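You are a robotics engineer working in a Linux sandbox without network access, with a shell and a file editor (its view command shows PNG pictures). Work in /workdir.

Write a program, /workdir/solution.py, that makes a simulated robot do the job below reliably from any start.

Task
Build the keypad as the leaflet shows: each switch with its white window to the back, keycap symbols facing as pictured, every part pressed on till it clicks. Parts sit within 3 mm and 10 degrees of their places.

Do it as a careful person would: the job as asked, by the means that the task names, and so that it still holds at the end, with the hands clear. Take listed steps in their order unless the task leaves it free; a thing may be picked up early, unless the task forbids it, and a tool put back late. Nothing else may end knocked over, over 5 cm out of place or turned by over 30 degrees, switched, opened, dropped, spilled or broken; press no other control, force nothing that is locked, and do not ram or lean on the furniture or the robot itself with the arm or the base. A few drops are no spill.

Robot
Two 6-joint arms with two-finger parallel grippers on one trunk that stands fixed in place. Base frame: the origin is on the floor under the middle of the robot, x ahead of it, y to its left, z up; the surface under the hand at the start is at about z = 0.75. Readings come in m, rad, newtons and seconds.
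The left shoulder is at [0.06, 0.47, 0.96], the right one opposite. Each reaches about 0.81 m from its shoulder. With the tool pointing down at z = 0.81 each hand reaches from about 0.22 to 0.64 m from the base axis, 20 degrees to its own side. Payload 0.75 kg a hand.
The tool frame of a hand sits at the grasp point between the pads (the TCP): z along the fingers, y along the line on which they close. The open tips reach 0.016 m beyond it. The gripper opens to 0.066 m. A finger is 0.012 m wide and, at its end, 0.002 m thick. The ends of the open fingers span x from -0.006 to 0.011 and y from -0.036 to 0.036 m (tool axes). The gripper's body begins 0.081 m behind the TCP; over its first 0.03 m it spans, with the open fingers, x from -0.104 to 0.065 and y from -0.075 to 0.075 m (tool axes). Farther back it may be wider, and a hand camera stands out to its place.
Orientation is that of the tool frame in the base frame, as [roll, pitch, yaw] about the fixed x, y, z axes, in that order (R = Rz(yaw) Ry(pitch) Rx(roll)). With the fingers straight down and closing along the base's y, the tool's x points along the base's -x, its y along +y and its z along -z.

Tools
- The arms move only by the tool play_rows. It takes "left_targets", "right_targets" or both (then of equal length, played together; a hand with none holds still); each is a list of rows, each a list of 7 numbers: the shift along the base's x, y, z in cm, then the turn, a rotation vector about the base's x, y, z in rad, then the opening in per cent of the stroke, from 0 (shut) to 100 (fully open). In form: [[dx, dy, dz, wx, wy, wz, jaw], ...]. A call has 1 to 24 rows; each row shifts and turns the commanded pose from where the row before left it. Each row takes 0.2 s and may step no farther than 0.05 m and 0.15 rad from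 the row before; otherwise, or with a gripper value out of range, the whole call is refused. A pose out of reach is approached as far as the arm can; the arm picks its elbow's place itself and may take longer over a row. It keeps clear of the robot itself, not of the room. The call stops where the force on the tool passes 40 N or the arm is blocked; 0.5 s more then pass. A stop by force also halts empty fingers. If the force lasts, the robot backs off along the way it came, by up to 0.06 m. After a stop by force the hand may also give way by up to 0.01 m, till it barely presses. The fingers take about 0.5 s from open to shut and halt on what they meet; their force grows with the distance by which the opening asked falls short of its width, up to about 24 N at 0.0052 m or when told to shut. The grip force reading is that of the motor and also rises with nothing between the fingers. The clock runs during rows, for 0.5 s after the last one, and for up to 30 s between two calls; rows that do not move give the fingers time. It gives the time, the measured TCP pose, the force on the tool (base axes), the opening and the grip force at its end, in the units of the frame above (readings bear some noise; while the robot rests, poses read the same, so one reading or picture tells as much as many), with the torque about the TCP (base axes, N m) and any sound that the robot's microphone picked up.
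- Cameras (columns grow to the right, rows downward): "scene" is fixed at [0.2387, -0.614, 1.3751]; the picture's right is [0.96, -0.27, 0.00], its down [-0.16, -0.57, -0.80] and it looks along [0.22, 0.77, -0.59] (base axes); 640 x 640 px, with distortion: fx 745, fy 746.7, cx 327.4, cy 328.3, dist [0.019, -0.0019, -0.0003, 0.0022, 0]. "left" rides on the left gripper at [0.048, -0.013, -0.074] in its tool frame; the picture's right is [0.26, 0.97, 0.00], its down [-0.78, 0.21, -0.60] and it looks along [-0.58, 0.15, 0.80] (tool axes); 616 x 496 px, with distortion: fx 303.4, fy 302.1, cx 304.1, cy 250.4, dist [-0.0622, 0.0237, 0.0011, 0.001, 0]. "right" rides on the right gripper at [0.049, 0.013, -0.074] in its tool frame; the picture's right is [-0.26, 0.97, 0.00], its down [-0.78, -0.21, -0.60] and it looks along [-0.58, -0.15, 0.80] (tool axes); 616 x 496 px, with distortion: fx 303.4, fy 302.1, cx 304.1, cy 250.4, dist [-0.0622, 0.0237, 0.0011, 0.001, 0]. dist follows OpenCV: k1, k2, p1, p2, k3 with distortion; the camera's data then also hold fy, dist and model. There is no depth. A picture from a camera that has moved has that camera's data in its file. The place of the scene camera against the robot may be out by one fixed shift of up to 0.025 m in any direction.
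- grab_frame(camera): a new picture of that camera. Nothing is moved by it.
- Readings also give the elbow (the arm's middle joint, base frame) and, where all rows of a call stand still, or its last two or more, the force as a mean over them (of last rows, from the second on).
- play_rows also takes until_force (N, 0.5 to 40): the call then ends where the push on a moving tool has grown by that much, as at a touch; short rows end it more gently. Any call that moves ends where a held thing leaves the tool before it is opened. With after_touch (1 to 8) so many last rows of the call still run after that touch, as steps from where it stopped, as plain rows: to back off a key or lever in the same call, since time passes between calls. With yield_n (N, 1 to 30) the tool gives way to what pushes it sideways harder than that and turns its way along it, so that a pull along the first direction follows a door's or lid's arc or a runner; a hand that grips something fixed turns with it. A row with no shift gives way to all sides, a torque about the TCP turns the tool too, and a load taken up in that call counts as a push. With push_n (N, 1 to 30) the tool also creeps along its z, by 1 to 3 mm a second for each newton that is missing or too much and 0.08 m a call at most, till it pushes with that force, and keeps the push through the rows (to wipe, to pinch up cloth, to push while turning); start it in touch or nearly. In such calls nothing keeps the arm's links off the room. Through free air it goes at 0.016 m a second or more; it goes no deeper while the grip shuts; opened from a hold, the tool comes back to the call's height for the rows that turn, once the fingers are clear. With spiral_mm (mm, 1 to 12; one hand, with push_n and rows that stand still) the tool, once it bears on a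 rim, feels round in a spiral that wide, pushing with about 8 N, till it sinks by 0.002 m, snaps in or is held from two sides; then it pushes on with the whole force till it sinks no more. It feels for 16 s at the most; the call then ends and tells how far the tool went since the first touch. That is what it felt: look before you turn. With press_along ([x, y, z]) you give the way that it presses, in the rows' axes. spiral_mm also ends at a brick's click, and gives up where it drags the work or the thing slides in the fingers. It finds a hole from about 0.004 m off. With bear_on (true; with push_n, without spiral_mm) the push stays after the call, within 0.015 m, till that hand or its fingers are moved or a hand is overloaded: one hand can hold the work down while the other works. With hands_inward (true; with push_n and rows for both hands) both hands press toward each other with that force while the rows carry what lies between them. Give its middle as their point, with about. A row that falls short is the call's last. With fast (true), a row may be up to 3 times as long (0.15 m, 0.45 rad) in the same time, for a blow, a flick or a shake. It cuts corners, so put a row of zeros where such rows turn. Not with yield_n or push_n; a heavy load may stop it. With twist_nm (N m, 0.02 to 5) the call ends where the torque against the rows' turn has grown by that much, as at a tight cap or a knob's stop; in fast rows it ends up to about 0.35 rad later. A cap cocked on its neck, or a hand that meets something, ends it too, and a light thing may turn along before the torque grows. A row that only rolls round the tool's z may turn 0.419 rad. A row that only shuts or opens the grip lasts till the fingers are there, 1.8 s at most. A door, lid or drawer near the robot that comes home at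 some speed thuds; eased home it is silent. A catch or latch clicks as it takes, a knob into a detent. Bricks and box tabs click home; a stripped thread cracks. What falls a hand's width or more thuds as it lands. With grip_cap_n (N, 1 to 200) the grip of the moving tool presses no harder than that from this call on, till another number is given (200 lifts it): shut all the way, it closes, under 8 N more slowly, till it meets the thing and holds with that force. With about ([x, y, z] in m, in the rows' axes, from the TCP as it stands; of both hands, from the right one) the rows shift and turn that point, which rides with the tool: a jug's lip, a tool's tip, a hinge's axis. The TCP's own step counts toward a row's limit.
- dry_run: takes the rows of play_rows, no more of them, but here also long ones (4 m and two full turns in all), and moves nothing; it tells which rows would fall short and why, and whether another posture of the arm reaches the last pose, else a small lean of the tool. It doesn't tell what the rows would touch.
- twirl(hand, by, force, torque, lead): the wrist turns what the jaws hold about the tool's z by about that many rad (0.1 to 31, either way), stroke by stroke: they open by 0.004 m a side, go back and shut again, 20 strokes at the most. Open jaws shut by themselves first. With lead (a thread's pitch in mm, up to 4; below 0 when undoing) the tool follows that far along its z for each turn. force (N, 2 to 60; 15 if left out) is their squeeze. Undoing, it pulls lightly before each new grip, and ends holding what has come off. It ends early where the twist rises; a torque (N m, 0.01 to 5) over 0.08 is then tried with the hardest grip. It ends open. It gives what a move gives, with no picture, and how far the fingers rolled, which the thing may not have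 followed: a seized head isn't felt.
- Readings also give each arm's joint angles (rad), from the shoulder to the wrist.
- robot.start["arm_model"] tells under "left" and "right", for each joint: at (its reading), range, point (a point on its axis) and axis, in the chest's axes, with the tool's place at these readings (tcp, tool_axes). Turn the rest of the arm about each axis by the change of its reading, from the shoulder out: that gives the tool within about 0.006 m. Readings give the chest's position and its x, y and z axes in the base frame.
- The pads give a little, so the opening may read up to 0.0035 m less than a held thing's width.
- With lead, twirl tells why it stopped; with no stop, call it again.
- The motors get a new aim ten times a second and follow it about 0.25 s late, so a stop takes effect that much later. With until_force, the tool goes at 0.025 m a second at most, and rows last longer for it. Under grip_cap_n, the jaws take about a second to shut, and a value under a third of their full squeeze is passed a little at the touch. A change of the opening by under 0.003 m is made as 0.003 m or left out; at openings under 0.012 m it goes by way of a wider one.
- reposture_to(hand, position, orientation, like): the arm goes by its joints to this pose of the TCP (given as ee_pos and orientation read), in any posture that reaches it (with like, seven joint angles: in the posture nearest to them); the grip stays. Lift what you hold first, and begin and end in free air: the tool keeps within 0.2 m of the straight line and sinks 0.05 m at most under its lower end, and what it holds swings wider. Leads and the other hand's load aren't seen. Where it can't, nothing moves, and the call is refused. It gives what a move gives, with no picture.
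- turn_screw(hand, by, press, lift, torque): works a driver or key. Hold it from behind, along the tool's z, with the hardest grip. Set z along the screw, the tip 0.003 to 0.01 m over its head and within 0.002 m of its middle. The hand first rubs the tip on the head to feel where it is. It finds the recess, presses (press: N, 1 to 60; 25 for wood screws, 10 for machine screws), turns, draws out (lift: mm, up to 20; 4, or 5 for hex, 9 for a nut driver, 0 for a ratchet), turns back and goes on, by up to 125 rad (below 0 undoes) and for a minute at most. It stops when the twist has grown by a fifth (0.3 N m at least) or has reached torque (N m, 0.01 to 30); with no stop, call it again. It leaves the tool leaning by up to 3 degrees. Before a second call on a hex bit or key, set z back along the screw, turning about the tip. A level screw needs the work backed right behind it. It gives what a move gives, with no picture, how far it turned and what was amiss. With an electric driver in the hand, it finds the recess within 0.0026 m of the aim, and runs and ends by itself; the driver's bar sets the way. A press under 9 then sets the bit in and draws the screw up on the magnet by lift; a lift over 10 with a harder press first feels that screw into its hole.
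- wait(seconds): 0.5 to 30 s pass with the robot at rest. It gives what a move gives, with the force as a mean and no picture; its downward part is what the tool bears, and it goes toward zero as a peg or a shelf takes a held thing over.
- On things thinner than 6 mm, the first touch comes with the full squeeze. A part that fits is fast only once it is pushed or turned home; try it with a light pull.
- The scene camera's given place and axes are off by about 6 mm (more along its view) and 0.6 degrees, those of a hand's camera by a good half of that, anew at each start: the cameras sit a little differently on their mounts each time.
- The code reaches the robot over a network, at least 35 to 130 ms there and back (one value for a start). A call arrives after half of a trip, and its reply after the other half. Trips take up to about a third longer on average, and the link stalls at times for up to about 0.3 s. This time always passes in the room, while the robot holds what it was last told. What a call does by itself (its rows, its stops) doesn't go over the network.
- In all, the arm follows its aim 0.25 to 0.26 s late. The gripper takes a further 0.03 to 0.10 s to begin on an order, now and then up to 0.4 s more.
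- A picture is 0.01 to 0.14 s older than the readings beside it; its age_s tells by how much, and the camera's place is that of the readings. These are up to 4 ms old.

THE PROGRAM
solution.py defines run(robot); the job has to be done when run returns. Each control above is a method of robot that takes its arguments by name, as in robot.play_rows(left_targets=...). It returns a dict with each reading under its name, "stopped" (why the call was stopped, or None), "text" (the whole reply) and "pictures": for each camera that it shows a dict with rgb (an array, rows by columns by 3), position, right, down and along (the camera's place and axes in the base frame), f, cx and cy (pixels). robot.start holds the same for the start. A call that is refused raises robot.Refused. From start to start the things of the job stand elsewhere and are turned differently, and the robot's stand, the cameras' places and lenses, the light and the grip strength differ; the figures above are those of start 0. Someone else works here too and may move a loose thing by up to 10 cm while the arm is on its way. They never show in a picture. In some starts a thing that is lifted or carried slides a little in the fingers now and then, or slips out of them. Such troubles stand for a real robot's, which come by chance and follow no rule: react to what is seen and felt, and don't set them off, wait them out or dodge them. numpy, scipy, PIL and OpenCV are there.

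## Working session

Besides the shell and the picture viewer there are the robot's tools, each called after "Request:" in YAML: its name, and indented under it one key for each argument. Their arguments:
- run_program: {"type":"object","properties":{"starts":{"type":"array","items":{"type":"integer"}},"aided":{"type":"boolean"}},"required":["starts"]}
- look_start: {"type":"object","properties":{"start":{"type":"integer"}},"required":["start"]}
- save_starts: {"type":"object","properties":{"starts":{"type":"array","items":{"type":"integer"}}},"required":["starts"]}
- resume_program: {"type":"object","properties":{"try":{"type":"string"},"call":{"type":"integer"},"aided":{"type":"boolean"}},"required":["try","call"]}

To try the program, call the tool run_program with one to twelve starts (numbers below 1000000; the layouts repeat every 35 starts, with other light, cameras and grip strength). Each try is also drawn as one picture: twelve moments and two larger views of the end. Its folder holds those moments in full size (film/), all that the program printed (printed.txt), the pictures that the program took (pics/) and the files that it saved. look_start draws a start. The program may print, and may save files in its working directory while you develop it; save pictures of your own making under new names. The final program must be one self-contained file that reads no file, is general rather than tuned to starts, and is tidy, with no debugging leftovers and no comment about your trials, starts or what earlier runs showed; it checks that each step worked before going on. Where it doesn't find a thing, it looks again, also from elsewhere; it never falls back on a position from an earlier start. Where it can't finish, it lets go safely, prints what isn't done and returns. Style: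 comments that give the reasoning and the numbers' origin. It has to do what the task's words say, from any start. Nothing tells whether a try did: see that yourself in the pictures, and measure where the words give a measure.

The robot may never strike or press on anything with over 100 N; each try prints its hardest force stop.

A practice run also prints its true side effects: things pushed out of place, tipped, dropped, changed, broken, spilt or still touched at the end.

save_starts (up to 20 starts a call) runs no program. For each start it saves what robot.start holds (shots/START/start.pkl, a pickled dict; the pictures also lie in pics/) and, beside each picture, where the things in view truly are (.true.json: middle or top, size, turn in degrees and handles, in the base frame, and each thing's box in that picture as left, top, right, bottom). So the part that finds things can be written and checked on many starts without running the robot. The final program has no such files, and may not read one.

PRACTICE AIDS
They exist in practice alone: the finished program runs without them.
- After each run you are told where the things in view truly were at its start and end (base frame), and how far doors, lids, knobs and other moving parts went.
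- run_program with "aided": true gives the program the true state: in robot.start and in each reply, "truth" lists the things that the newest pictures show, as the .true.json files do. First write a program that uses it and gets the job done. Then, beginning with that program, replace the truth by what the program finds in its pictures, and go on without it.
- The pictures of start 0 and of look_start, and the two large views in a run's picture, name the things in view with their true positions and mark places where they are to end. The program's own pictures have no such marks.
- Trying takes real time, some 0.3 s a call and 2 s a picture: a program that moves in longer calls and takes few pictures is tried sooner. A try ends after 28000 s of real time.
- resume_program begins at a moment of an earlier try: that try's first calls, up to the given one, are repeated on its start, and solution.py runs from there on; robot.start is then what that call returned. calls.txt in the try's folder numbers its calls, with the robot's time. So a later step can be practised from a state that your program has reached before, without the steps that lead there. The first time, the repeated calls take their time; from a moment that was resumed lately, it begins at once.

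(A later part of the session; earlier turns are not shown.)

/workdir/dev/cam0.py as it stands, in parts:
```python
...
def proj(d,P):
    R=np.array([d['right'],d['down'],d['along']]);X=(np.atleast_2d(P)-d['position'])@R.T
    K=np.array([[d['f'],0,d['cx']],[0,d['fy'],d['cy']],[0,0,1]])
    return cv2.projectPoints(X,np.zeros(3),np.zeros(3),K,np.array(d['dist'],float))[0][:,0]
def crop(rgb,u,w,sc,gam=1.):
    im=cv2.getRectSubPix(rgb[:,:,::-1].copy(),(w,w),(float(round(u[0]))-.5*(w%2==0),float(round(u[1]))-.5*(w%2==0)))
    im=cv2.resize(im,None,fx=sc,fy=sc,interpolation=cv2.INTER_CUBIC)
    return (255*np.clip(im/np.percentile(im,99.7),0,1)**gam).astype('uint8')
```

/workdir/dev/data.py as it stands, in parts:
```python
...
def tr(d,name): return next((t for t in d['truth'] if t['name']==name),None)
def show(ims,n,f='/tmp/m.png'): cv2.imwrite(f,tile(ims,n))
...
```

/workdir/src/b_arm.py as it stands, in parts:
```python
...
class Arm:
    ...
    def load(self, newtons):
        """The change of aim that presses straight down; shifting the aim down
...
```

View /tmp/m.png

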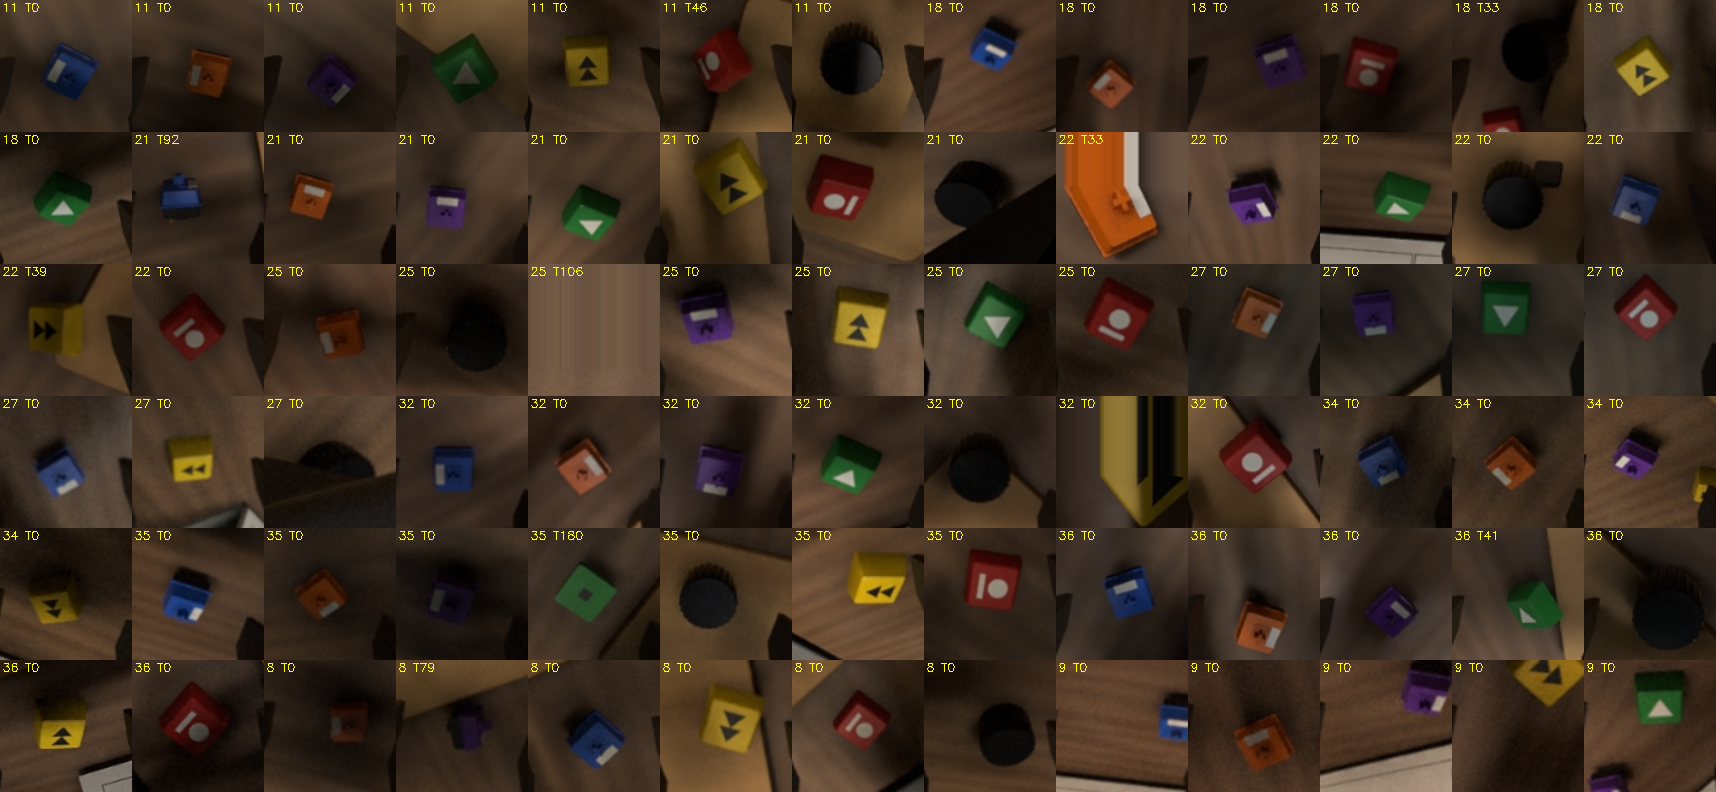

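```bash
cd /workdir && ls -la . src dev runs | head -100 && cat src/a_geometry.py && cat src/b_arm.py && cat solution.py
```

```text
.:
total 36
drwxr-xr-x  8 agent agent 4096 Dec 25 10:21 .
drwxr-xr-x 22 root  root  4096 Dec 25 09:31 ..
drwxr-xr-x  3 agent agent 4096 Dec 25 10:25 dev
drwxr-xr-x  2 agent agent 4096 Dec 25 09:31 pics
drwxr-xr-x 26 agent agent 4096 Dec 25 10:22 runs
drwxr-xr-x 37 agent agent 4096 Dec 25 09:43 shots
-rw-r--r--  1 agent agent 2594 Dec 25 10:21 solution.py
drwxr-xr-x  3 agent agent 4096 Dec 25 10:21 src
drwxr-xr-x  3 agent agent 4096 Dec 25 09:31 start0

dev:
total 56
drwxr-xr-x 3 agent agent 4096 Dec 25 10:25 .
drwxr-xr-x 8 agent agent 4096 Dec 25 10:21 ..
drwxr-xr-x 2 agent agent 4096 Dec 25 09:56 __pycache__
-rw-r--r-- 1 agent agent 1693 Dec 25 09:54 an1.py
-rw-r--r-- 1 agent agent  576 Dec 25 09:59 an2.py
-rw-r--r-- 1 agent agent  524 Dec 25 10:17 an3.py
-rw-r--r-- 1 agent agent 1423 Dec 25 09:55 arm0.py
-rw-r--r-- 1 agent agent  576 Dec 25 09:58 cam0.py
-rw-r--r-- 1 agent agent  598 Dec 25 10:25 data.py
-rw-r--r-- 1 agent agent 1506 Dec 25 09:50 kin.py
-rw-r--r-- 1 agent agent  786 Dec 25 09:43 lay.py
-rw-r--r-- 1 agent agent  519 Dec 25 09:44 mont.py
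-rw-r--r-- 1 agent agent  932 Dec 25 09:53 plot.py
-rw-r--r-- 1 agent agent  662 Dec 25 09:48 tile.py

runs:
total 104
drwxr-xr-x 26 agent agent 4096 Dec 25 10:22 .
drwxr-xr-x  8 agent agent 4096 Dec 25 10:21 ..
drwxr-xr-x  3 agent agent 4096 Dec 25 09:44 003_start21
drwxr-xr-x  4 agent agent 4096 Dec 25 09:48 004_start10
drwxr-xr-x  4 agent agent 4096 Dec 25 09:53 005_start10
drwxr-xr-x  4 agent agent 4096 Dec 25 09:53 005_start16
drwxr-xr-x  4 agent agent 4096 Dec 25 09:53 005_start25
drwxr-xr-x  4 agent agent 4096 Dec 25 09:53 005_start45
drwxr-xr-x  4 agent agent 4096 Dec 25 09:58 006_start16
drwxr-xr-x  4 agent agent 4096 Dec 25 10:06 007_start19
drwxr-xr-x  4 agent agent 4096 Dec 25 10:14 008_start10
drwxr-xr-x  4 agent agent 4096 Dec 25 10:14 008_start25
drwxr-xr-x  4 agent agent 4096 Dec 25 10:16 009_start10
drwxr-xr-x  4 agent agent 4096 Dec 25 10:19 010_start10
drwxr-xr-x  4 agent agent 4096 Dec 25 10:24 011_start11
drwxr-xr-x  4 agent agent 4096 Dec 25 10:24 011_start18
drwxr-xr-x  4 agent agent 4096 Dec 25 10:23 011_start21
drwxr-xr-x  4 agent agent 4096 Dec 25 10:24 011_start22
drwxr-xr-x  4 agent agent 4096 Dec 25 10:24 011_start25
drwxr-xr-x  4 agent agent 4096 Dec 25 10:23 011_start27
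drwxr-xr-x  4 agent agent 4096 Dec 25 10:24 011_start32
drwxr-xr-x  4 agent agent 4096 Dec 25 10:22 011_start34
drwxr-xr-x  4 agent agent 4096 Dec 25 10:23 011_start35
drwxr-xr-x  4 agent agent 4096 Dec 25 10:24 011_start36
drwxr-xr-x  4 agent agent 4096 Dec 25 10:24 011_start8
drwxr-xr-x  4 agent agent 4096 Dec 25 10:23 011_start9

src:
total 24
drwxr-xr-x 3 agent agent 4096 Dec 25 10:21 .
drwxr-xr-x 8 agent agent 4096 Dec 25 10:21 ..
drwxr-xr-x 2 agent agent 4096 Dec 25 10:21 __pycache__
-rw-r--r-- 1 agent agent 2100 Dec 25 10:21 a_geometry.py
-rw-r--r-- 1 agent agent 6987 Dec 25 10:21 b_arm.py
import itertools

import cv2
import numpy as np
from scipy.spatial.transform import Rotation

MM = 0.001
DEG = np.pi / 180
TABLE = 0.75
UP = np.array([0.0, 0.0, 1.0])


# ---------------------------------------------------------------- geometry

def rot(vector):
    return cv2.Rodrigues(np.asarray(vector, float))[0]


def rot_x(angle):
    return rot([angle, 0, 0])


def rot_y(angle):
    return rot([0, angle, 0])


def rot_z(angle):
    return rot([0, 0, angle])


def rotvec(matrix):
    return Rotation.from_matrix(matrix).as_rotvec()


def norm(vector):
    return float(np.linalg.norm(vector))


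def wrap(angle):
    return (angle + np.pi) % (2 * np.pi) - np.pi


def swing(a, b):
    """The shortest turn, as a rotation vector, from unit vector a to b."""
    axis = np.cross(a, b)
    return axis * np.arctan2(norm(axis), a @ b) / max(norm(axis), 1e-12)


class Pose:
    """A rigid frame; a @ b chains frames, a(points) carries points."""

    def __init__(self, p=(0, 0, 0), R=np.eye(3)):
        self.p = np.array(p, float)
        self.R = np.array(R, float)

    def __matmul__(self, other):
        return Pose(self(other.p), self.R @ other.R)

    def __call__(self, points):
        return np.asarray(points) @ self.R.T + self.p

    def inv(self):
        return Pose(-self.R.T @ self.p, self.R.T)

    def moved(self, shift, turn=(0, 0, 0)):
        """Shifted, and turned about its own origin, in the parent's axes."""
        return Pose(self.p + shift, rot(turn) @ self.R)

    def minus(self, other):
        """The shift and turn for which other.moved() gives this frame."""
        return np.r_[self.p - other.p, rotvec(self.R @ other.R.T)]

    @property
    def yaw(self):
        return np.arctan2(self.R[1, 0] - self.R[0, 1], self.R[0, 0] + self.R[1, 1])

    @property
    def tilt(self):
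        return np.arccos(np.clip(self.R[2, 2], -1, 1))


DOWN = np.diag([-1.0, 1.0, -1.0])


def pointing(yaw, lean=0.0, roll=0.0):
    """Tool axes with the camera looking toward yaw and the fingers leant that way."""
    return rot_z(yaw) @ rot_y(-lean) @ rot_x(roll) @ DOWN


from a_geometry import *  #DEV
# -------------------------------------------------------------------- arms

# Link lengths, from robot.start["arm_model"] turned back to zero readings.
UPPER_ARM = np.array([0.05955, 0.0, 0.3])
FOREARM = 0.3
WRIST_TO_TCP = 0.1998
STROKE = 0.066
# A joint rests short of its aim by its sag, and by a band of friction on the
# side it came from (rad, measured with slow sweeps of each joint).
SAG = np.array([0, -20, -8, 0, 2, 0]) * 1e-3
BAND = np.array([4.5, 13.5, 6, 1.5, 2, 3]) * 1e-3
# Stiffness of shoulder and elbow (N m/rad): motor torque against aim error.
SHOULDER_STIFFNESS, ELBOW_STIFFNESS = 140.0, 370.0


class Blocked(Exception):
    """A move cannot be made, or met something on its way."""


class Arm:
    """One arm, steered joint by joint so that sag and friction can be allowed for."""

    def __init__(self, robot, side):
        self.robot, self.side = robot, side
        self.sign = 1 if side == "left" else -1
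        self.shoulder = np.array([0.06, 0.47 * self.sign, 0.96])
        self.jaw = 100.0
        self.sounds = []
        self.take(robot.start)
        self.aim = self.q + SAG

    def forward(self, q):
        upper = rot_z(-self.sign * q[0]) @ rot_y(q[1])
        fore = upper @ rot_y(q[2])
        R = fore @ rot_z(-self.sign * q[3]) @ rot_y(q[4]) @ rot_z(-self.sign * q[5])
        return Pose(self.shoulder + upper @ UPPER_ARM + fore[:, 2] * FOREARM
                    + R[:, 2] * WRIST_TO_TCP, R)

    def joints(self, pose):
        """Elbow-up solution; a pose out of reach gives a straight arm."""
        wrist = pose.p - WRIST_TO_TCP * pose.R[:, 2] - self.shoulder
        heading = np.arctan2(wrist[1], wrist[0])
        upper, crank = norm(UPPER_ARM), np.arctan2(UPPER_ARM[0], UPPER_ARM[2])
        bend = np.arccos(np.clip((wrist @ wrist - upper ** 2 - FOREARM ** 2)
                                 / (2 * upper * FOREARM), -1, 1))
        rise = (np.arctan2(norm(wrist[:2]), wrist[2])
                - np.arctan2(FOREARM * np.sin(bend), upper + FOREARM * np.cos(bend)))
        M = (rot_z(heading) @ rot_y(rise + bend)).T @ pose.R
        return np.array([-self.sign * heading, rise - crank, bend + crank,
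                         -self.sign * np.arctan2(M[1, 2], M[0, 2]),
                         np.arccos(np.clip(M[2, 2], -1, 1)),
                         -self.sign * np.arctan2(M[2, 1], -M[2, 0])])

    @staticmethod
    def slack(q):
        """How far (rad) the posture is from a straight elbow or wrist, or a joint's end."""
        return min(q[2] - 0.38, 2.6 - q[2], q[4] - 0.2, 2.15 - q[4], 3.0 - abs(q[5]),
                   1.9 - abs(q[3]), 1.2 - q[1], 2.0 - abs(q[0]))

    def take(self, reply):
        turn = Rotation.from_euler("xyz", reply[self.side + "_orientation"])
        self.read = Pose(reply[self.side + "_ee_pos"], turn.as_matrix())
        self.q = self.joints(self.read)
        self.width = reply[self.side + "_grip_width"]
        self.force = np.array(reply[self.side + "_force"])
        self.reply = reply

    def play(self, aims, jaws=None):
        """Send joint aims, one a row; longer steps are split to fit the row limits."""
        rows, last = [], self.forward(self.aim)
        for i, aim in enumerate(aims):
            pose = self.forward(aim)
            step = pose.minus(last)
            count = int(max(norm(step[:3]) / 0.048, norm(step[3:]) / 0.148)) + 1
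            self.jaw = self.jaw if jaws is None else jaws[i]
            row = np.r_[step[:3] * 100 / count, step[3:] / count, self.jaw]
            rows += [row.tolist()] * count
            last = pose
        self.aim = np.array(aims[-1])
        for first in range(0, len(rows), 24):
            reply = self.robot.play_rows(**{self.side + "_targets": rows[first:first + 24]})
            self.take(reply)
            self.sounds += [line for line in reply["text"].splitlines() if "click" in line]
            if reply["stopped"]:
                self.aim = self.q + SAG
                raise Blocked(reply["stopped"])

    def route(self, start, goal, stride):
        """Postures from start to goal: an arc about the shoulder, with the wrist
        rolled the way round that keeps it inside its range."""
        def coordinates(q):
            pose = self.forward(q)
            arm = pose.p - self.shoulder
            lean = swing(-UP, pose.R[:, 2])
            yaw = Pose(R=rot(-lean) @ pose.R @ DOWN).yaw
            near = self.sign * (q[5] + q[3] * np.cos(q[4]) - q[0])
            return np.r_[np.arctan2(arm[1], arm[0]), norm(arm[:2]), arm[2], lean,
                         near + wrap(yaw - near)]

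        a, b = coordinates(start), coordinates(goal)
        length = norm([(b[0] - a[0]) * max(a[1], b[1]), b[1] - a[1], b[2] - a[2]])
        count = int(max(length / stride, norm(b[3:] - a[3:]) / 0.135)) + 1
        path = []
        for t in np.arange(1, count + 1) / count:
            c = a + t * (b - a)
            place = self.shoulder + [c[1] * np.cos(c[0]), c[1] * np.sin(c[0]), c[2]]
            path.append(self.joints(Pose(place, rot(c[3:6]) @ rot_z(c[6]) @ DOWN)))
        return path

    def move(self, *poses, stride=0.03, jaw=None, free=True):
        """Go through poses as the motors read them. A free move also corrects the
        aim by what was missed; one that may end in contact must not."""
        aims, here = [], self.q
        for pose in poses:
            goal = self.joints(pose)
            if self.slack(goal) < -0.06:
                raise Blocked("out of reach")
            path = self.route(here, goal, stride)
            for i, q in enumerate(path):
                ahead = q - (path[i - 3] if i >= 3 else here)
                aims.append(q + SAG + BAND * np.clip(ahead / 0.002, -1, 1))
            here = goal
        if jaw is not None:
            self.jaw = min(100.0, 100 * jaw / STROKE)
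        self.play(aims)
        if free:
            # Aims scatter by about 2.5 mrad, so half of a small miss is chance.
            miss = self.q - here
            self.aim += miss - np.clip(miss / 2, -0.0025, 0.0025)

    def settle(self, pose, within=0.7 * MM, tries=4):
        """Repeat short moves till the fingertips are read near their place."""
        for _ in range(tries):
            miss = pose.minus(self.read)
            if norm(miss[:2]) < within and abs(miss[2]) < 2 * within and norm(miss[3:]) < 0.02:
                break
            self.move(pose, stride=0.006)

    def grip(self, opening):
        self.jaw = min(100.0, 100 * opening / STROKE)
        self.play([self.aim] * 2)

    def load(self, newtons):
        """The change of aim that presses straight down; shifting the aim down
        instead would tip the stiff wrist and drag the work sideways."""
        arm = norm((self.read.p - self.shoulder)[:2])
        elbow = (rot_y(self.q[1]) @ UPPER_ARM)[0]
        return newtons * np.array([0, arm / SHOULDER_STIFFNESS,
                                   (arm - elbow) / ELBOW_STIFFNESS, 0, 0, 0])


import sys; sys.path.insert(0,'/workdir/src')
from b_arm import *
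import pickle
np.set_printoptions(precision=1,suppress=True)
def run(robot):
    A={h:Arm(robot,h) for h in ('left','right')}; log=[]
    T={t['name']:t for t in robot.start['truth']}
    def pic(a,tag,cam=None):
        g=robot.grab_frame(camera=cam or a.side)
        d=dict(g['pictures'][cam or a.side]); d.update(q=a.q.copy(),read=(a.read.p,a.read.R),width=a.width,truth=g['truth'],tag=tag,hand=a.side,cam=cam or a.side,force=a.force)
        log.append(d); T.update({t['name']:t for t in g['truth']})
    def park(a): a.move(Pose(a.read.p*[1,1,0]+[0,0,.95],a.read.R),Pose([.25,.42*a.sign,.98],DOWN))
    rng=np.random.default_rng(int(robot.start['left_ee_pos'][0]*1e4))
    try:
      for a in A.values(): park(a)
      pic(A['left'],'scene','scene')
      for a in A.values():
        for p,ln in [([.38,.26,.98],-.3),([.36,.04,.98],-.2)]:
            a.move(Pose(np.array(p)*[1,a.sign,1],pointing(0,ln))); pic(a,'survey')
        # views of the case
        n=0
        for i in range(300):
            c=np.array(T['keypad case']['centre'])
            R=pointing(rng.uniform(-3.1,3.1) if n>2 else rng.uniform(-1,1),rng.uniform(-.3,.5) if n%2 else 0)
            cam=R@[.048,-.013*a.sign,-.074]; ray=R@[-.25,0,.97]
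            h=rng.uniform(.16,.26); p=c-ray*h/abs(ray[2])-cam
            P=Pose(p,R)
            if a.slack(a.joints(P))<.03 or p[0]>.52 or p[2]<.83: continue
            a.move(Pose(np.r_[a.read.p[:2],max(a.read.p[2],.86)],a.read.R) if a.read.p[2]<.86 else a.read,P); pic(a,'case'); n+=1
            if n==5: break
        for name in [k for k in T if 'key ' in k or 'keycap' in k and 'rack' not in k or 'volume' in k]:
            for i in range(100):
                t=T[name]; c=np.array(t['centre'])
                if (c[1]-.0)*a.sign<0: break
                R=pointing(rng.uniform(-2,2),0 if i<10 else rng.uniform(0,.6))
                cam=R@[.048,-.013*a.sign,-.074]; ray=R@[-.4,0.1*a.sign,.92]
                h=rng.uniform(.11,.15); p=c-ray*h-cam
                P=Pose(p,R)
                if a.slack(a.joints(P))<.03 or P([-.104,0,-.08])[0]>.66 or p[2]<.795: continue
                up=lambda P:Pose(np.r_[P.p[:2],max(P.p[2],.84)],P.R)
                if a.slack(a.joints(up(P)))<0: continue
                a.move(up(a.read),up(P),P,jaw=.036); 
                m=P.minus(a.read)*1000; a.settle(P); print('miss',m,'->',P.minus(a.read)*1000)
                pic(a,name); break
        a.jaw=100; park(a)
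    except Blocked as e: print('blocked',e)
    pickle.dump(log,open('log.pkl','wb'))
```

```bash
cd /workdir && for f in dev/data.py dev/cam0.py dev/tile.py dev/plot.py dev/mont.py dev/lay.py; do echo "## $f"; cat $f; done
```

```text
## dev/data.py
import sys; sys.path.insert(0,'/workdir/src'); sys.path.insert(0,'/workdir/dev')
import pickle,glob,numpy as np,cv2
from tile import tile
np.set_printoptions(precision=1,suppress=True,linewidth=170)
def logs(pat):
    out={}
    for f in sorted(glob.glob(f'/workdir/runs/{pat}/log.pkl')):
        out[f.split('/')[-2]]=pickle.load(open(f,'rb'))
    return out
def tr(d,name): return next((t for t in d['truth'] if t['name']==name),None)
def show(ims,n,f='/tmp/m.png'): cv2.imwrite(f,tile(ims,n))
def label(im,t): im=np.ascontiguousarray(im); cv2.putText(im,t,(2,11),0,0.4,(0,255,255),1); return im
## dev/cam0.py
import numpy as np,cv2
def proj(d,P):
    R=np.array([d['right'],d['down'],d['along']]);X=(np.atleast_2d(P)-d['position'])@R.T
    K=np.array([[d['f'],0,d['cx']],[0,d['fy'],d['cy']],[0,0,1]])
    return cv2.projectPoints(X,np.zeros(3),np.zeros(3),K,np.array(d['dist'],float))[0][:,0]
def crop(rgb,u,w,sc,gam=1.):
    im=cv2.getRectSubPix(rgb[:,:,::-1].copy(),(w,w),(float(round(u[0]))-.5*(w%2==0),float(round(u[1]))-.5*(w%2==0)))
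    im=cv2.resize(im,None,fx=sc,fy=sc,interpolation=cv2.INTER_CUBIC)
    return (255*np.clip(im/np.percentile(im,99.7),0,1)**gam).astype('uint8')
## dev/tile.py
import sys,cv2,numpy as np
def tile(ims,n):
    h=max(i.shape[0] for i in ims); w=max(i.shape[1] for i in ims)
    ims=[cv2.copyMakeBorder(i,0,h-i.shape[0],0,w-i.shape[1],0) for i in ims]
    while len(ims)%n: ims.append(ims[0]*0)
    return np.vstack([np.hstack(ims[i:i+n]) for i in range(0,len(ims),n)])
if __name__=='__main__':
    n=int(sys.argv[1]); sc=float(sys.argv[2]); ims=[]
    for f in sys.argv[3:]:
        im=cv2.imread(f); im=cv2.resize(im,None,fx=sc,fy=sc,interpolation=cv2.INTER_AREA if sc<1 else cv2.INTER_CUBIC)
        cv2.putText(im,f.split('/')[-1][:-4],(3,14),0,0.5,(0,255,255),1); ims.append(im)
    cv2.imwrite('/tmp/m.png',tile(ims,n))
## dev/plot.py
import numpy as np,cv2
from tile import tile
COL=[(200,0,0),(0,0,220),(0,150,0),(0,140,220),(160,0,160),(0,0,0)]
def scatter(x,y,c=None,title='',W=260,H=220,line=False):
    im=np.full((H,W,3),255,np.uint8); x=np.asarray(x,float);y=np.asarray(y,float)
    x0,x1,y0,y1=x.min(),x.max(),y.min(),y.max(); x1+=1e-9;y1+=1e-9
    f=lambda a,b:(int(35+(a-x0)/(x1-x0)*(W-45)),int(H-18-(b-y0)/(y1-y0)*(H-36)))
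    if x0<0<x1: cv2.line(im,f(0,y0),f(0,y1),(200,200,200))
    if y0<0<y1: cv2.line(im,f(x0,0),f(x1,0),(200,200,200))
    for i in range(len(x)):
        cv2.circle(im,f(x[i],y[i]),2,COL[0 if c is None else int(c[i])%6],-1)
        if line and i: cv2.line(im,f(x[i-1],y[i-1]),f(x[i],y[i]),(150,150,150))
    for t,p in [(f'{y1:.3g}',(0,22)),(f'{y0:.3g}',(0,H-20)),(f'{x0:.3g}',(30,H-4)),(f'{x1:.3g}',(W-40,H-4)),(title,(70,12))]: cv2.putText(im,t,p,0,.4,(0,0,0))
    return im
def save(ims,n): cv2.imwrite('/tmp/m.png',tile(ims,n))
## dev/mont.py
import pickle,sys,numpy as np,cv2
def load(s): return pickle.load(open(f'/workdir/shots/{s}/start.pkl','rb'))
if __name__=='__main__':
    cam=sys.argv[1]; ss=[int(a) for a in sys.argv[3:]]
    ims=[]
    for s in ss:
        im=load(s)['pictures'][cam]['rgb'][:,:,::-1].copy()
        cv2.putText(im,str(s),(5,25),0,0.9,(0,255,255),2)
        ims.append(im)
    n=int(sys.argv[2])
    while len(ims)%n: ims.append(ims[0]*0)
    cv2.imwrite('/tmp/m.png',np.vstack([np.hstack(ims[i:i+n]) for i in range(0,len(ims),n)]))
## dev/lay.py
import json,pickle
def truth(s):
    d={}
    for c in ['scene','left','right']:
        for t in json.load(open(f'/workdir/shots/{s}/pics/000_{c}.true.json'))['things']:
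            d.setdefault(t['name'],t)
    return d
if __name__=='__main__':
  for s in range(35):
    d=truth(s)
    out=[]
    for n,t in d.items():
        if any(k in n for k in ['key','switch','volume']):
            sh=n.replace('key switch','SW').replace('keycap','cap').replace('keypad ','').replace('volume ','')
            out.append(f"{sh}({t['centre'][0]*1000:.0f},{t['centre'][1]*1000:.0f},{t['centre'][2]*1000:.0f};{t['yaw']:.0f}"+(f" T{t['tilt']}" if t['tilt'] else '')+")")
    print(s,' '.join(sorted(out,key=lambda x:(0 if x.startswith('case') else 1 if 'SW' in x else 3 if 'rack' in x else 2))))
```

View /workdir/start0/pics/000_scene.png

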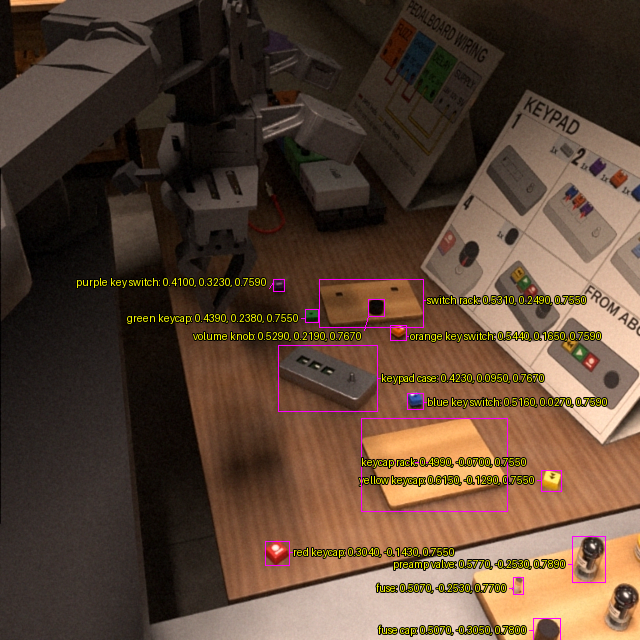

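```bash
cd /workdir && python dev/lay.py && nproc && python -c "import cv2,scipy,numpy,sys;print(cv2.__version__,scipy.__version__,numpy.__version__,sys.version)"; pip list 2>/dev/null | head -40
```

```text
0 case(423,95,767;-49) blue SW(516,27,759;-1) orange SW(544,165,759;-64) purple SW(410,323,759;172) yellow cap(615,-129,755;49) green cap(439,238,755;171 T180) red cap(304,-143,755;27) knob(529,219,767;104) switch rack(531,249,755;-96) cap rack(499,-70,755;-90)
1 case(427,90,767;-56) blue SW(315,241,759;41) orange SW(311,6,759;63) purple SW(318,354,759;168) yellow cap(549,-26,755;-25) green cap(508,235,760;-83 T41) red cap(467,-149,755;-68) knob(360,244,767;172) switch rack(429,241,755;-105) cap rack(449,-70,755;-90)
2 case(386,39,767;-29) blue SW(442,139,759;-34) orange SW(563,86,759;-84) purple SW(309,120,759;135) yellow cap(531,-108,755;-158) green cap(461,192,764;49) red cap(426,-102,764;68) knob(488,66,758;27) cap rack(404,-106,755;-67) switch rack(467,243,755;-58)
3 case(430,60,767;125) blue SW(274,317,759;-54) orange SW(296,163,759;126) purple SW(509,263,759;-46) yellow cap(469,-146,755;144) green cap(512,111,755;172) red cap(305,43,755;108) knob(408,156,758;39) switch rack(399,250,755;-90) cap rack(399,-70,755;-90)
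4 case(476,43,767;-66) blue SW(557,-49,759;-50) orange SW(386,129,759;112) purple SW(429,310,759;142) yellow cap(400,27,755;-107) green cap(598,-20,755;106) red cap(371,-101,755;-82) knob(557,96,758;47) cap rack(499,-120,755;-90) switch rack(499,200,755;-90)
5 case(491,-114,767;-17) blue SW(400,135,759;17) orange SW(618,-82,759;81) purple SW(360,-139,759;100) yellow cap(338,-102,755;36) green cap(290,-10,755;-145) red cap(510,-38,755;-178) knob(350,-229,758;-2) switch rack(499,50,755;-90) cap rack(499,-270,755;-90)
6 case(432,68,767;71) blue SW(562,142,759;41) orange SW(348,42,759;-42) purple SW(546,319,759;-31) yellow cap(581,-113,755;-151) green cap(306,-21,755;167) red cap(564,-42,755;-100) knob(538,43,758;-92) cap rack(449,-120,755;-90) switch rack(449,200,755;-90)
7 case(444,88,767;-19) blue SW(279,114,759;-115) orange SW(237,126,759;78) purple SW(494,231,759;-40) yellow cap(430,-105,764;-121) green cap(347,119,755;22) red cap(477,-19,764;112) knob(288,53,758;-121) cap rack(434,-56,755;-82)
8 case(482,19,767;-56) blue SW(460,-89,759;22) orange SW(336,247,759;-166) purple SW(470,257,758;-15 T79) yellow cap(508,-159,764;62) green cap(372,-92,755;-93) red cap(497,-246,755;-167) knob(548,-85,758;118) cap rack(449,-170,755;-90) switch rack(482,196,755;-95)
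9 case(509,140,767;-90) blue SW(589,7,759;91) orange SW(578,194,759;-173) purple SW(616,58,759;-38) yellow cap(389,106,755;157) green cap(609,114,755;125) red cap(386,-68,760;48 T53) knob(604,-73,758;93) cap rack(451,-6,755;-83) switch rack(499,300,755;-90)
10 case(459,40,767;-90) blue SW(400,116,759;-114) orange SW(348,117,759;-79) purple SW(452,292,759;-18) yellow cap(562,143,755;-61) green cap(388,42,755;15) red cap(273,-10,755;132) knob(549,15,758;11) cap rack(449,-120,755;-90) switch rack(449,200,755;-90)
11 case(379,77,767;-112) blue SW(450,281,759;-142) orange SW(498,168,759;-173) purple SW(281,81,759;-7) yellow cap(270,-104,755;26) green cap(397,293,764;5) red cap(348,-134,762;40 T46) knob(357,-64,767;178) cap rack(395,-84,755;-96)
12 case(412,95,767;126) blue SW(485,338,759;-172) orange SW(392,-14,759;-151) purple SW(609,58,759;-116) yellow cap(327,-74,755;-91) green cap(506,158,755;162) red cap(485,-146,755;159) knob(588,158,758;-150) cap rack(499,-70,755;-90)
13 case(341,94,767;175) blue SW(483,-21,759;-136) orange SW(556,152,759;138) purple SW(446,2,759;153) yellow cap(361,-180,755;163) green cap(354,-80,755;3) red cap(548,-70,755;14) knob(280,-71,758;41) switch rack(449,200,755;-90) cap rack(449,-120,755;-90)
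14 case(386,155,767;128) blue SW(300,222,759;-85) orange SW(504,50,759;14) purple SW(477,193,759;-73) yellow cap(369,61,755;-60) green cap(476,130,755;-56) red cap(490,4,764;-56) knob(321,-6,758;3) cap rack(487,-43,755;-94) switch rack(449,300,755;-90)
15 case(544,140,767;156) blue SW(423,143,759;-171) orange SW(377,198,759;4) purple SW(516,394,759;-151) yellow cap(384,25,755;-153) green cap(317,-11,755;-36) red cap(293,-81,755;-74) knob(581,268,767;-88) switch rack(531,280,755;-93) cap rack(499,-70,755;-90)
16 case(459,140,767;-90) blue SW(524,63,759;76) orange SW(295,28,759;25) purple SW(542,363,759;-170) yellow cap(353,64,755;-125) green cap(293,204,755;-118) red cap(381,206,755;52) knob(327,134,758;12) switch rack(449,300,755;-90) cap rack(449,-20,755;-90)
17 case(368,-29,767;-43) blue SW(277,85,759;98) orange SW(351,197,759;-114) purple SW(496,265,759;9) yellow cap(549,-183,755;-92) green cap(561,-37,755;4) red cap(562,-110,755;175) knob(416,-195,767;128) cap rack(397,-179,755;-101) switch rack(449,150,755;-90)
18 case(464,10,767;15) blue SW(562,53,759;12) orange SW(303,97,759;-133) purple SW(347,178,759;79) yellow cap(371,-154,755;-58) green cap(621,-170,755;31) red cap(391,86,755;26) knob(395,131,762;-162 T33) cap rack(499,-170,755;-90) switch rack(473,142,755;-90)
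19 case(433,52,767;14) blue SW(330,67,759;49) orange SW(527,143,759;-29) purple SW(382,166,759;-29) yellow cap(294,24,755;-90) green cap(296,-125,755;-11) red cap(532,-98,755;-114) knob(518,-43,758;52) cap rack(399,-70,755;-90) switch rack(399,250,755;-90)
20 case(499,-175,767;-8) blue SW(495,41,759;76) orange SW(367,331,759;138) purple SW(406,59,759;172) yellow cap(487,-59,764;130) green cap(363,65,755;39) red cap(435,112,755;151) knob(201,64,758;49) switch rack(399,250,755;-90) cap rack(421,-58,755;-87)
21 case(405,78,767;128) blue SW(411,195,758;167 T92) orange SW(505,88,759;53) purple SW(469,180,759;30) yellow cap(441,-74,764;114) green cap(596,97,755;-177) red cap(539,-59,764;-170) knob(310,-8,758;-13) switch rack(443,276,755;-91) cap rack(499,-59,755;-90)
22 case(402,34,767;120) blue SW(299,-40,759;148) orange SW(435,309,759;83) purple SW(497,30,759;-77) yellow cap(376,-162,761;-145 T39) green cap(562,81,755;66) red cap(559,-142,755;8) knob(466,193,767;-146) cap rack(450,-126,755;-91) switch rack(436,179,755;-94)
23 case(439,67,767;149) blue SW(293,303,759;-11) orange SW(492,164,759;-137) purple SW(445,338,759;-66) yellow cap(403,229,764;-99) green cap(263,266,755;164) red cap(317,73,755;-141) knob(284,163,758;-63) switch rack(399,250,755;-90) cap rack(399,-70,755;-90)
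24 case(483,-71,767;80) blue SW(540,-204,759;59) orange SW(514,33,759;-38) purple SW(323,-43,759;-65) yellow cap(346,5,755;127) green cap(491,-221,764;103) red cap(402,120,764;118) knob(380,-76,758;-91) switch rack(448,128,755;-107) cap rack(429,-241,755;-85)
25 case(459,-60,767;-90) blue SW(356,-101,759;9) orange SW(428,224,759;-112) purple SW(523,-24,759;132) yellow cap(541,-95,755;78) green cap(269,-294,755;-17) red cap(551,-274,755;83) knob(308,3,758;-175) switch rack(449,100,755;-90) cap rack(449,-220,755;-90)
26 case(468,79,767;28) blue SW(327,179,759;-160) orange SW(569,341,759;-103) purple SW(363,138,759;143) yellow cap(590,100,755;-98) green cap(598,-86,755;72) red cap(288,-13,755;96) knob(350,-1,758;95) switch rack(499,250,755;-90) cap rack(499,-70,755;-90)
27 case(507,-224,767;9) blue SW(365,-38,759;13) orange SW(322,144,759;85) purple SW(471,112,759;-34) yellow cap(639,-122,755;158) green cap(449,49,755;48) red cap(412,102,755;38) knob(447,-28,758;-44) switch rack(449,200,755;-90) cap rack(449,-120,755;-90)
28 case(350,-52,767;144) blue SW(363,-152,759;153) orange SW(312,90,759;-21) purple SW(543,-55,759;59) yellow cap(447,-106,755;-47) green cap(606,-274,755;-20) red cap(547,-157,755;-57) knob(330,-209,758;-100) switch rack(449,100,755;-90) cap rack(449,-220,755;-90)
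29 case(419,61,767;76) blue SW(313,44,759;99) orange SW(324,133,759;-20) purple SW(272,18,759;144) yellow cap(502,120,755;115) green cap(417,241,764;69) red cap(361,173,755;-45) knob(266,-68,758;-122) cap rack(399,-70,755;-90) switch rack(395,267,755;-83)
30 case(477,79,767;5) blue SW(276,97,759;-140) orange SW(358,9,759;-108) purple SW(404,-50,759;-101) yellow cap(456,-23,755;5) green cap(371,88,755;129) red cap(318,210,755;133) knob(402,-137,767;145) cap rack(425,-149,755;-95) switch rack(449,200,755;-90)
31 case(426,-15,767;176) blue SW(333,271,759;-162) orange SW(302,196,759;103) purple SW(522,-34,759;-44) yellow cap(518,40,755;110) green cap(537,-106,755;106) red cap(411,-159,764;-30) knob(436,74,758;51) cap rack(386,-134,755;-97)
32 case(468,122,767;-13) blue SW(316,218,759;146) orange SW(600,282,759;163) purple SW(364,59,759;178) yellow cap(495,-23,755;136) green cap(616,165,755;114) red cap(313,-79,764;-157) knob(435,211,767;-60) cap rack(376,-63,755;-72) switch rack(499,250,755;-90)
33 case(451,174,767;-54) blue SW(572,164,759;-156) orange SW(361,117,759;-102) purple SW(445,82,759;131) yellow cap(305,119,755;-8) green cap(626,-73,755;-61) red cap(555,-41,755;-42) knob(555,104,758;-127) cap rack(449,-20,755;-90) switch rack(449,300,755;-90)
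34 case(387,-28,767;-45) blue SW(318,75,759;-139) orange SW(548,149,759;161) purple SW(490,7,759;103) yellow cap(530,16,755;-140) green cap(282,-2,755;-61) red cap(482,-55,755;-160) knob(370,-172,762;-50 T32) cap rack(449,-220,755;-90) switch rack(449,100,755;-90)
2
4.12.0 1.16.1 2.3.5 3.13.15 (main, Aug  5 2026, 12:25:43) [GCC 15.3.0]
```

```bash
cd /workdir && cat > /tmp/a.py <<'E'
import sys; sys.path.insert(0,'/workdir/dev')
from data import *
from cam0 import *
L=pickle.load(open('/workdir/runs/006_start16/log.pkl','rb'))
for i,d in enumerate(L): print(i,[k for k in d.keys() if k not in ('rgb',)][-6:], d.get('tag'))
E
python /tmp/a.py; ls runs/006_start16 runs/006_start16/pics | head -50
```

```text
0 ['model', 'age_s', 'r', 'truth', 'tag', 'hand'] orange key switch
1 ['model', 'age_s', 'r', 'truth', 'tag', 'hand'] orange key switch
2 ['model', 'age_s', 'r', 'truth', 'tag', 'hand'] orange key switch
3 ['model', 'age_s', 'r', 'truth', 'tag', 'hand'] red keycap
4 ['model', 'age_s', 'r', 'truth', 'tag', 'hand'] red keycap
5 ['model', 'age_s', 'r', 'truth', 'tag', 'hand'] red keycap
6 ['model', 'age_s', 'r', 'truth', 'tag', 'hand'] volume knob
7 ['model', 'age_s', 'r', 'truth', 'tag', 'hand'] volume knob
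8 ['model', 'age_s', 'r', 'truth', 'tag', 'hand'] volume knob
9 ['model', 'age_s', 'r', 'truth', 'tag', 'hand'] keypad case
10 ['model', 'age_s', 'r', 'truth', 'tag', 'hand'] keypad case
11 ['model', 'age_s', 'r', 'truth', 'tag', 'hand'] keypad case
12 ['model', 'age_s', 'r', 'truth', 'tag', 'hand'] yellow keycap
13 ['model', 'age_s', 'r', 'truth', 'tag', 'hand'] yellow keycap
14 ['model', 'age_s', 'r', 'truth', 'tag', 'hand'] yellow keycap
runs/006_start16:
calls.txt
film
film.png
log.pkl
pics
printed.txt
solution.py

runs/006_start16/pics:
000_left.json
000_left.png
000_right.json
000_right.png
000_scene.json
000_scene.png
008_left.json
008_left.png
015_left.json
015_left.png
021_left.json
021_left.png
027_left.json
027_left.png
033_left.json
033_left.png
039_left.json
039_left.png
045_left.json
045_left.png
051_left.json
051_left.png
056_left.json
056_left.png
063_left.json
063_left.png
069_left.json
069_left.png
075_left.json
075_left.png
080_left.json
080_left.png
084_left.json
084_left.png
091_left.json
091_left.png
```

```bash
cd /workdir && cat > /tmp/a.py <<'E'
import sys; sys.path.insert(0,'/workdir/dev')
from data import *
from cam0 import *
L=pickle.load(open('/workdir/runs/006_start16/log.pkl','rb'))
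ims=[]
for i,d in enumerate(L):
    if 'case' in d['tag']: continue
    t=tr(d,d['tag']); u=proj(d,np.array(t['centre']))[0]
    ims.append(crop(d['rgb'],u,110,3,0.7))
show(ims,4)
E
python /tmp/a.py
```

```text
(no output)
```

View /tmp/m.png

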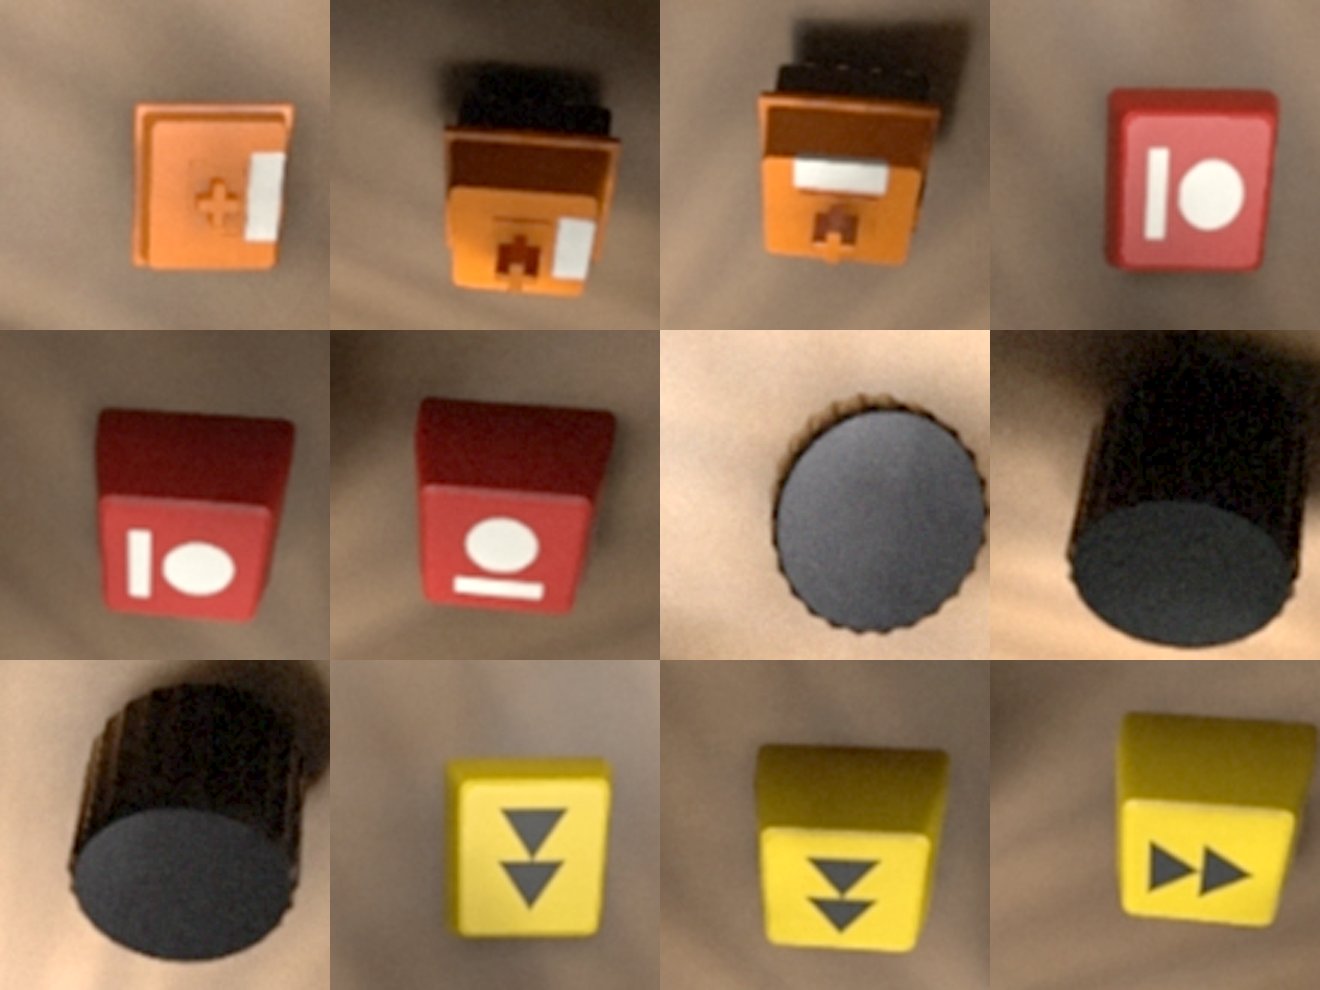

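```bash
cd /workdir && cat > /tmp/a.py <<'E'
import sys; sys.path.insert(0,'/workdir/dev')
from data import *
from cam0 import *
L=pickle.load(open('/workdir/runs/006_start16/log.pkl','rb'))
ims=[]
for i,d in enumerate(L):
    if 'case' not in d['tag']: continue
    t=tr(d,d['tag']); u=proj(d,np.array(t['centre']))[0]
    ims.append(crop(d['rgb'],u,330,2,0.7))
L=pickle.load(open('/workdir/runs/007_start19/log.pkl','rb'))
d=L[4]; ims.append(crop(d['rgb'],(308,220),330,2,0.7))
show(ims,2)
E
python /tmp/a.py
```

```text
(no output)
```

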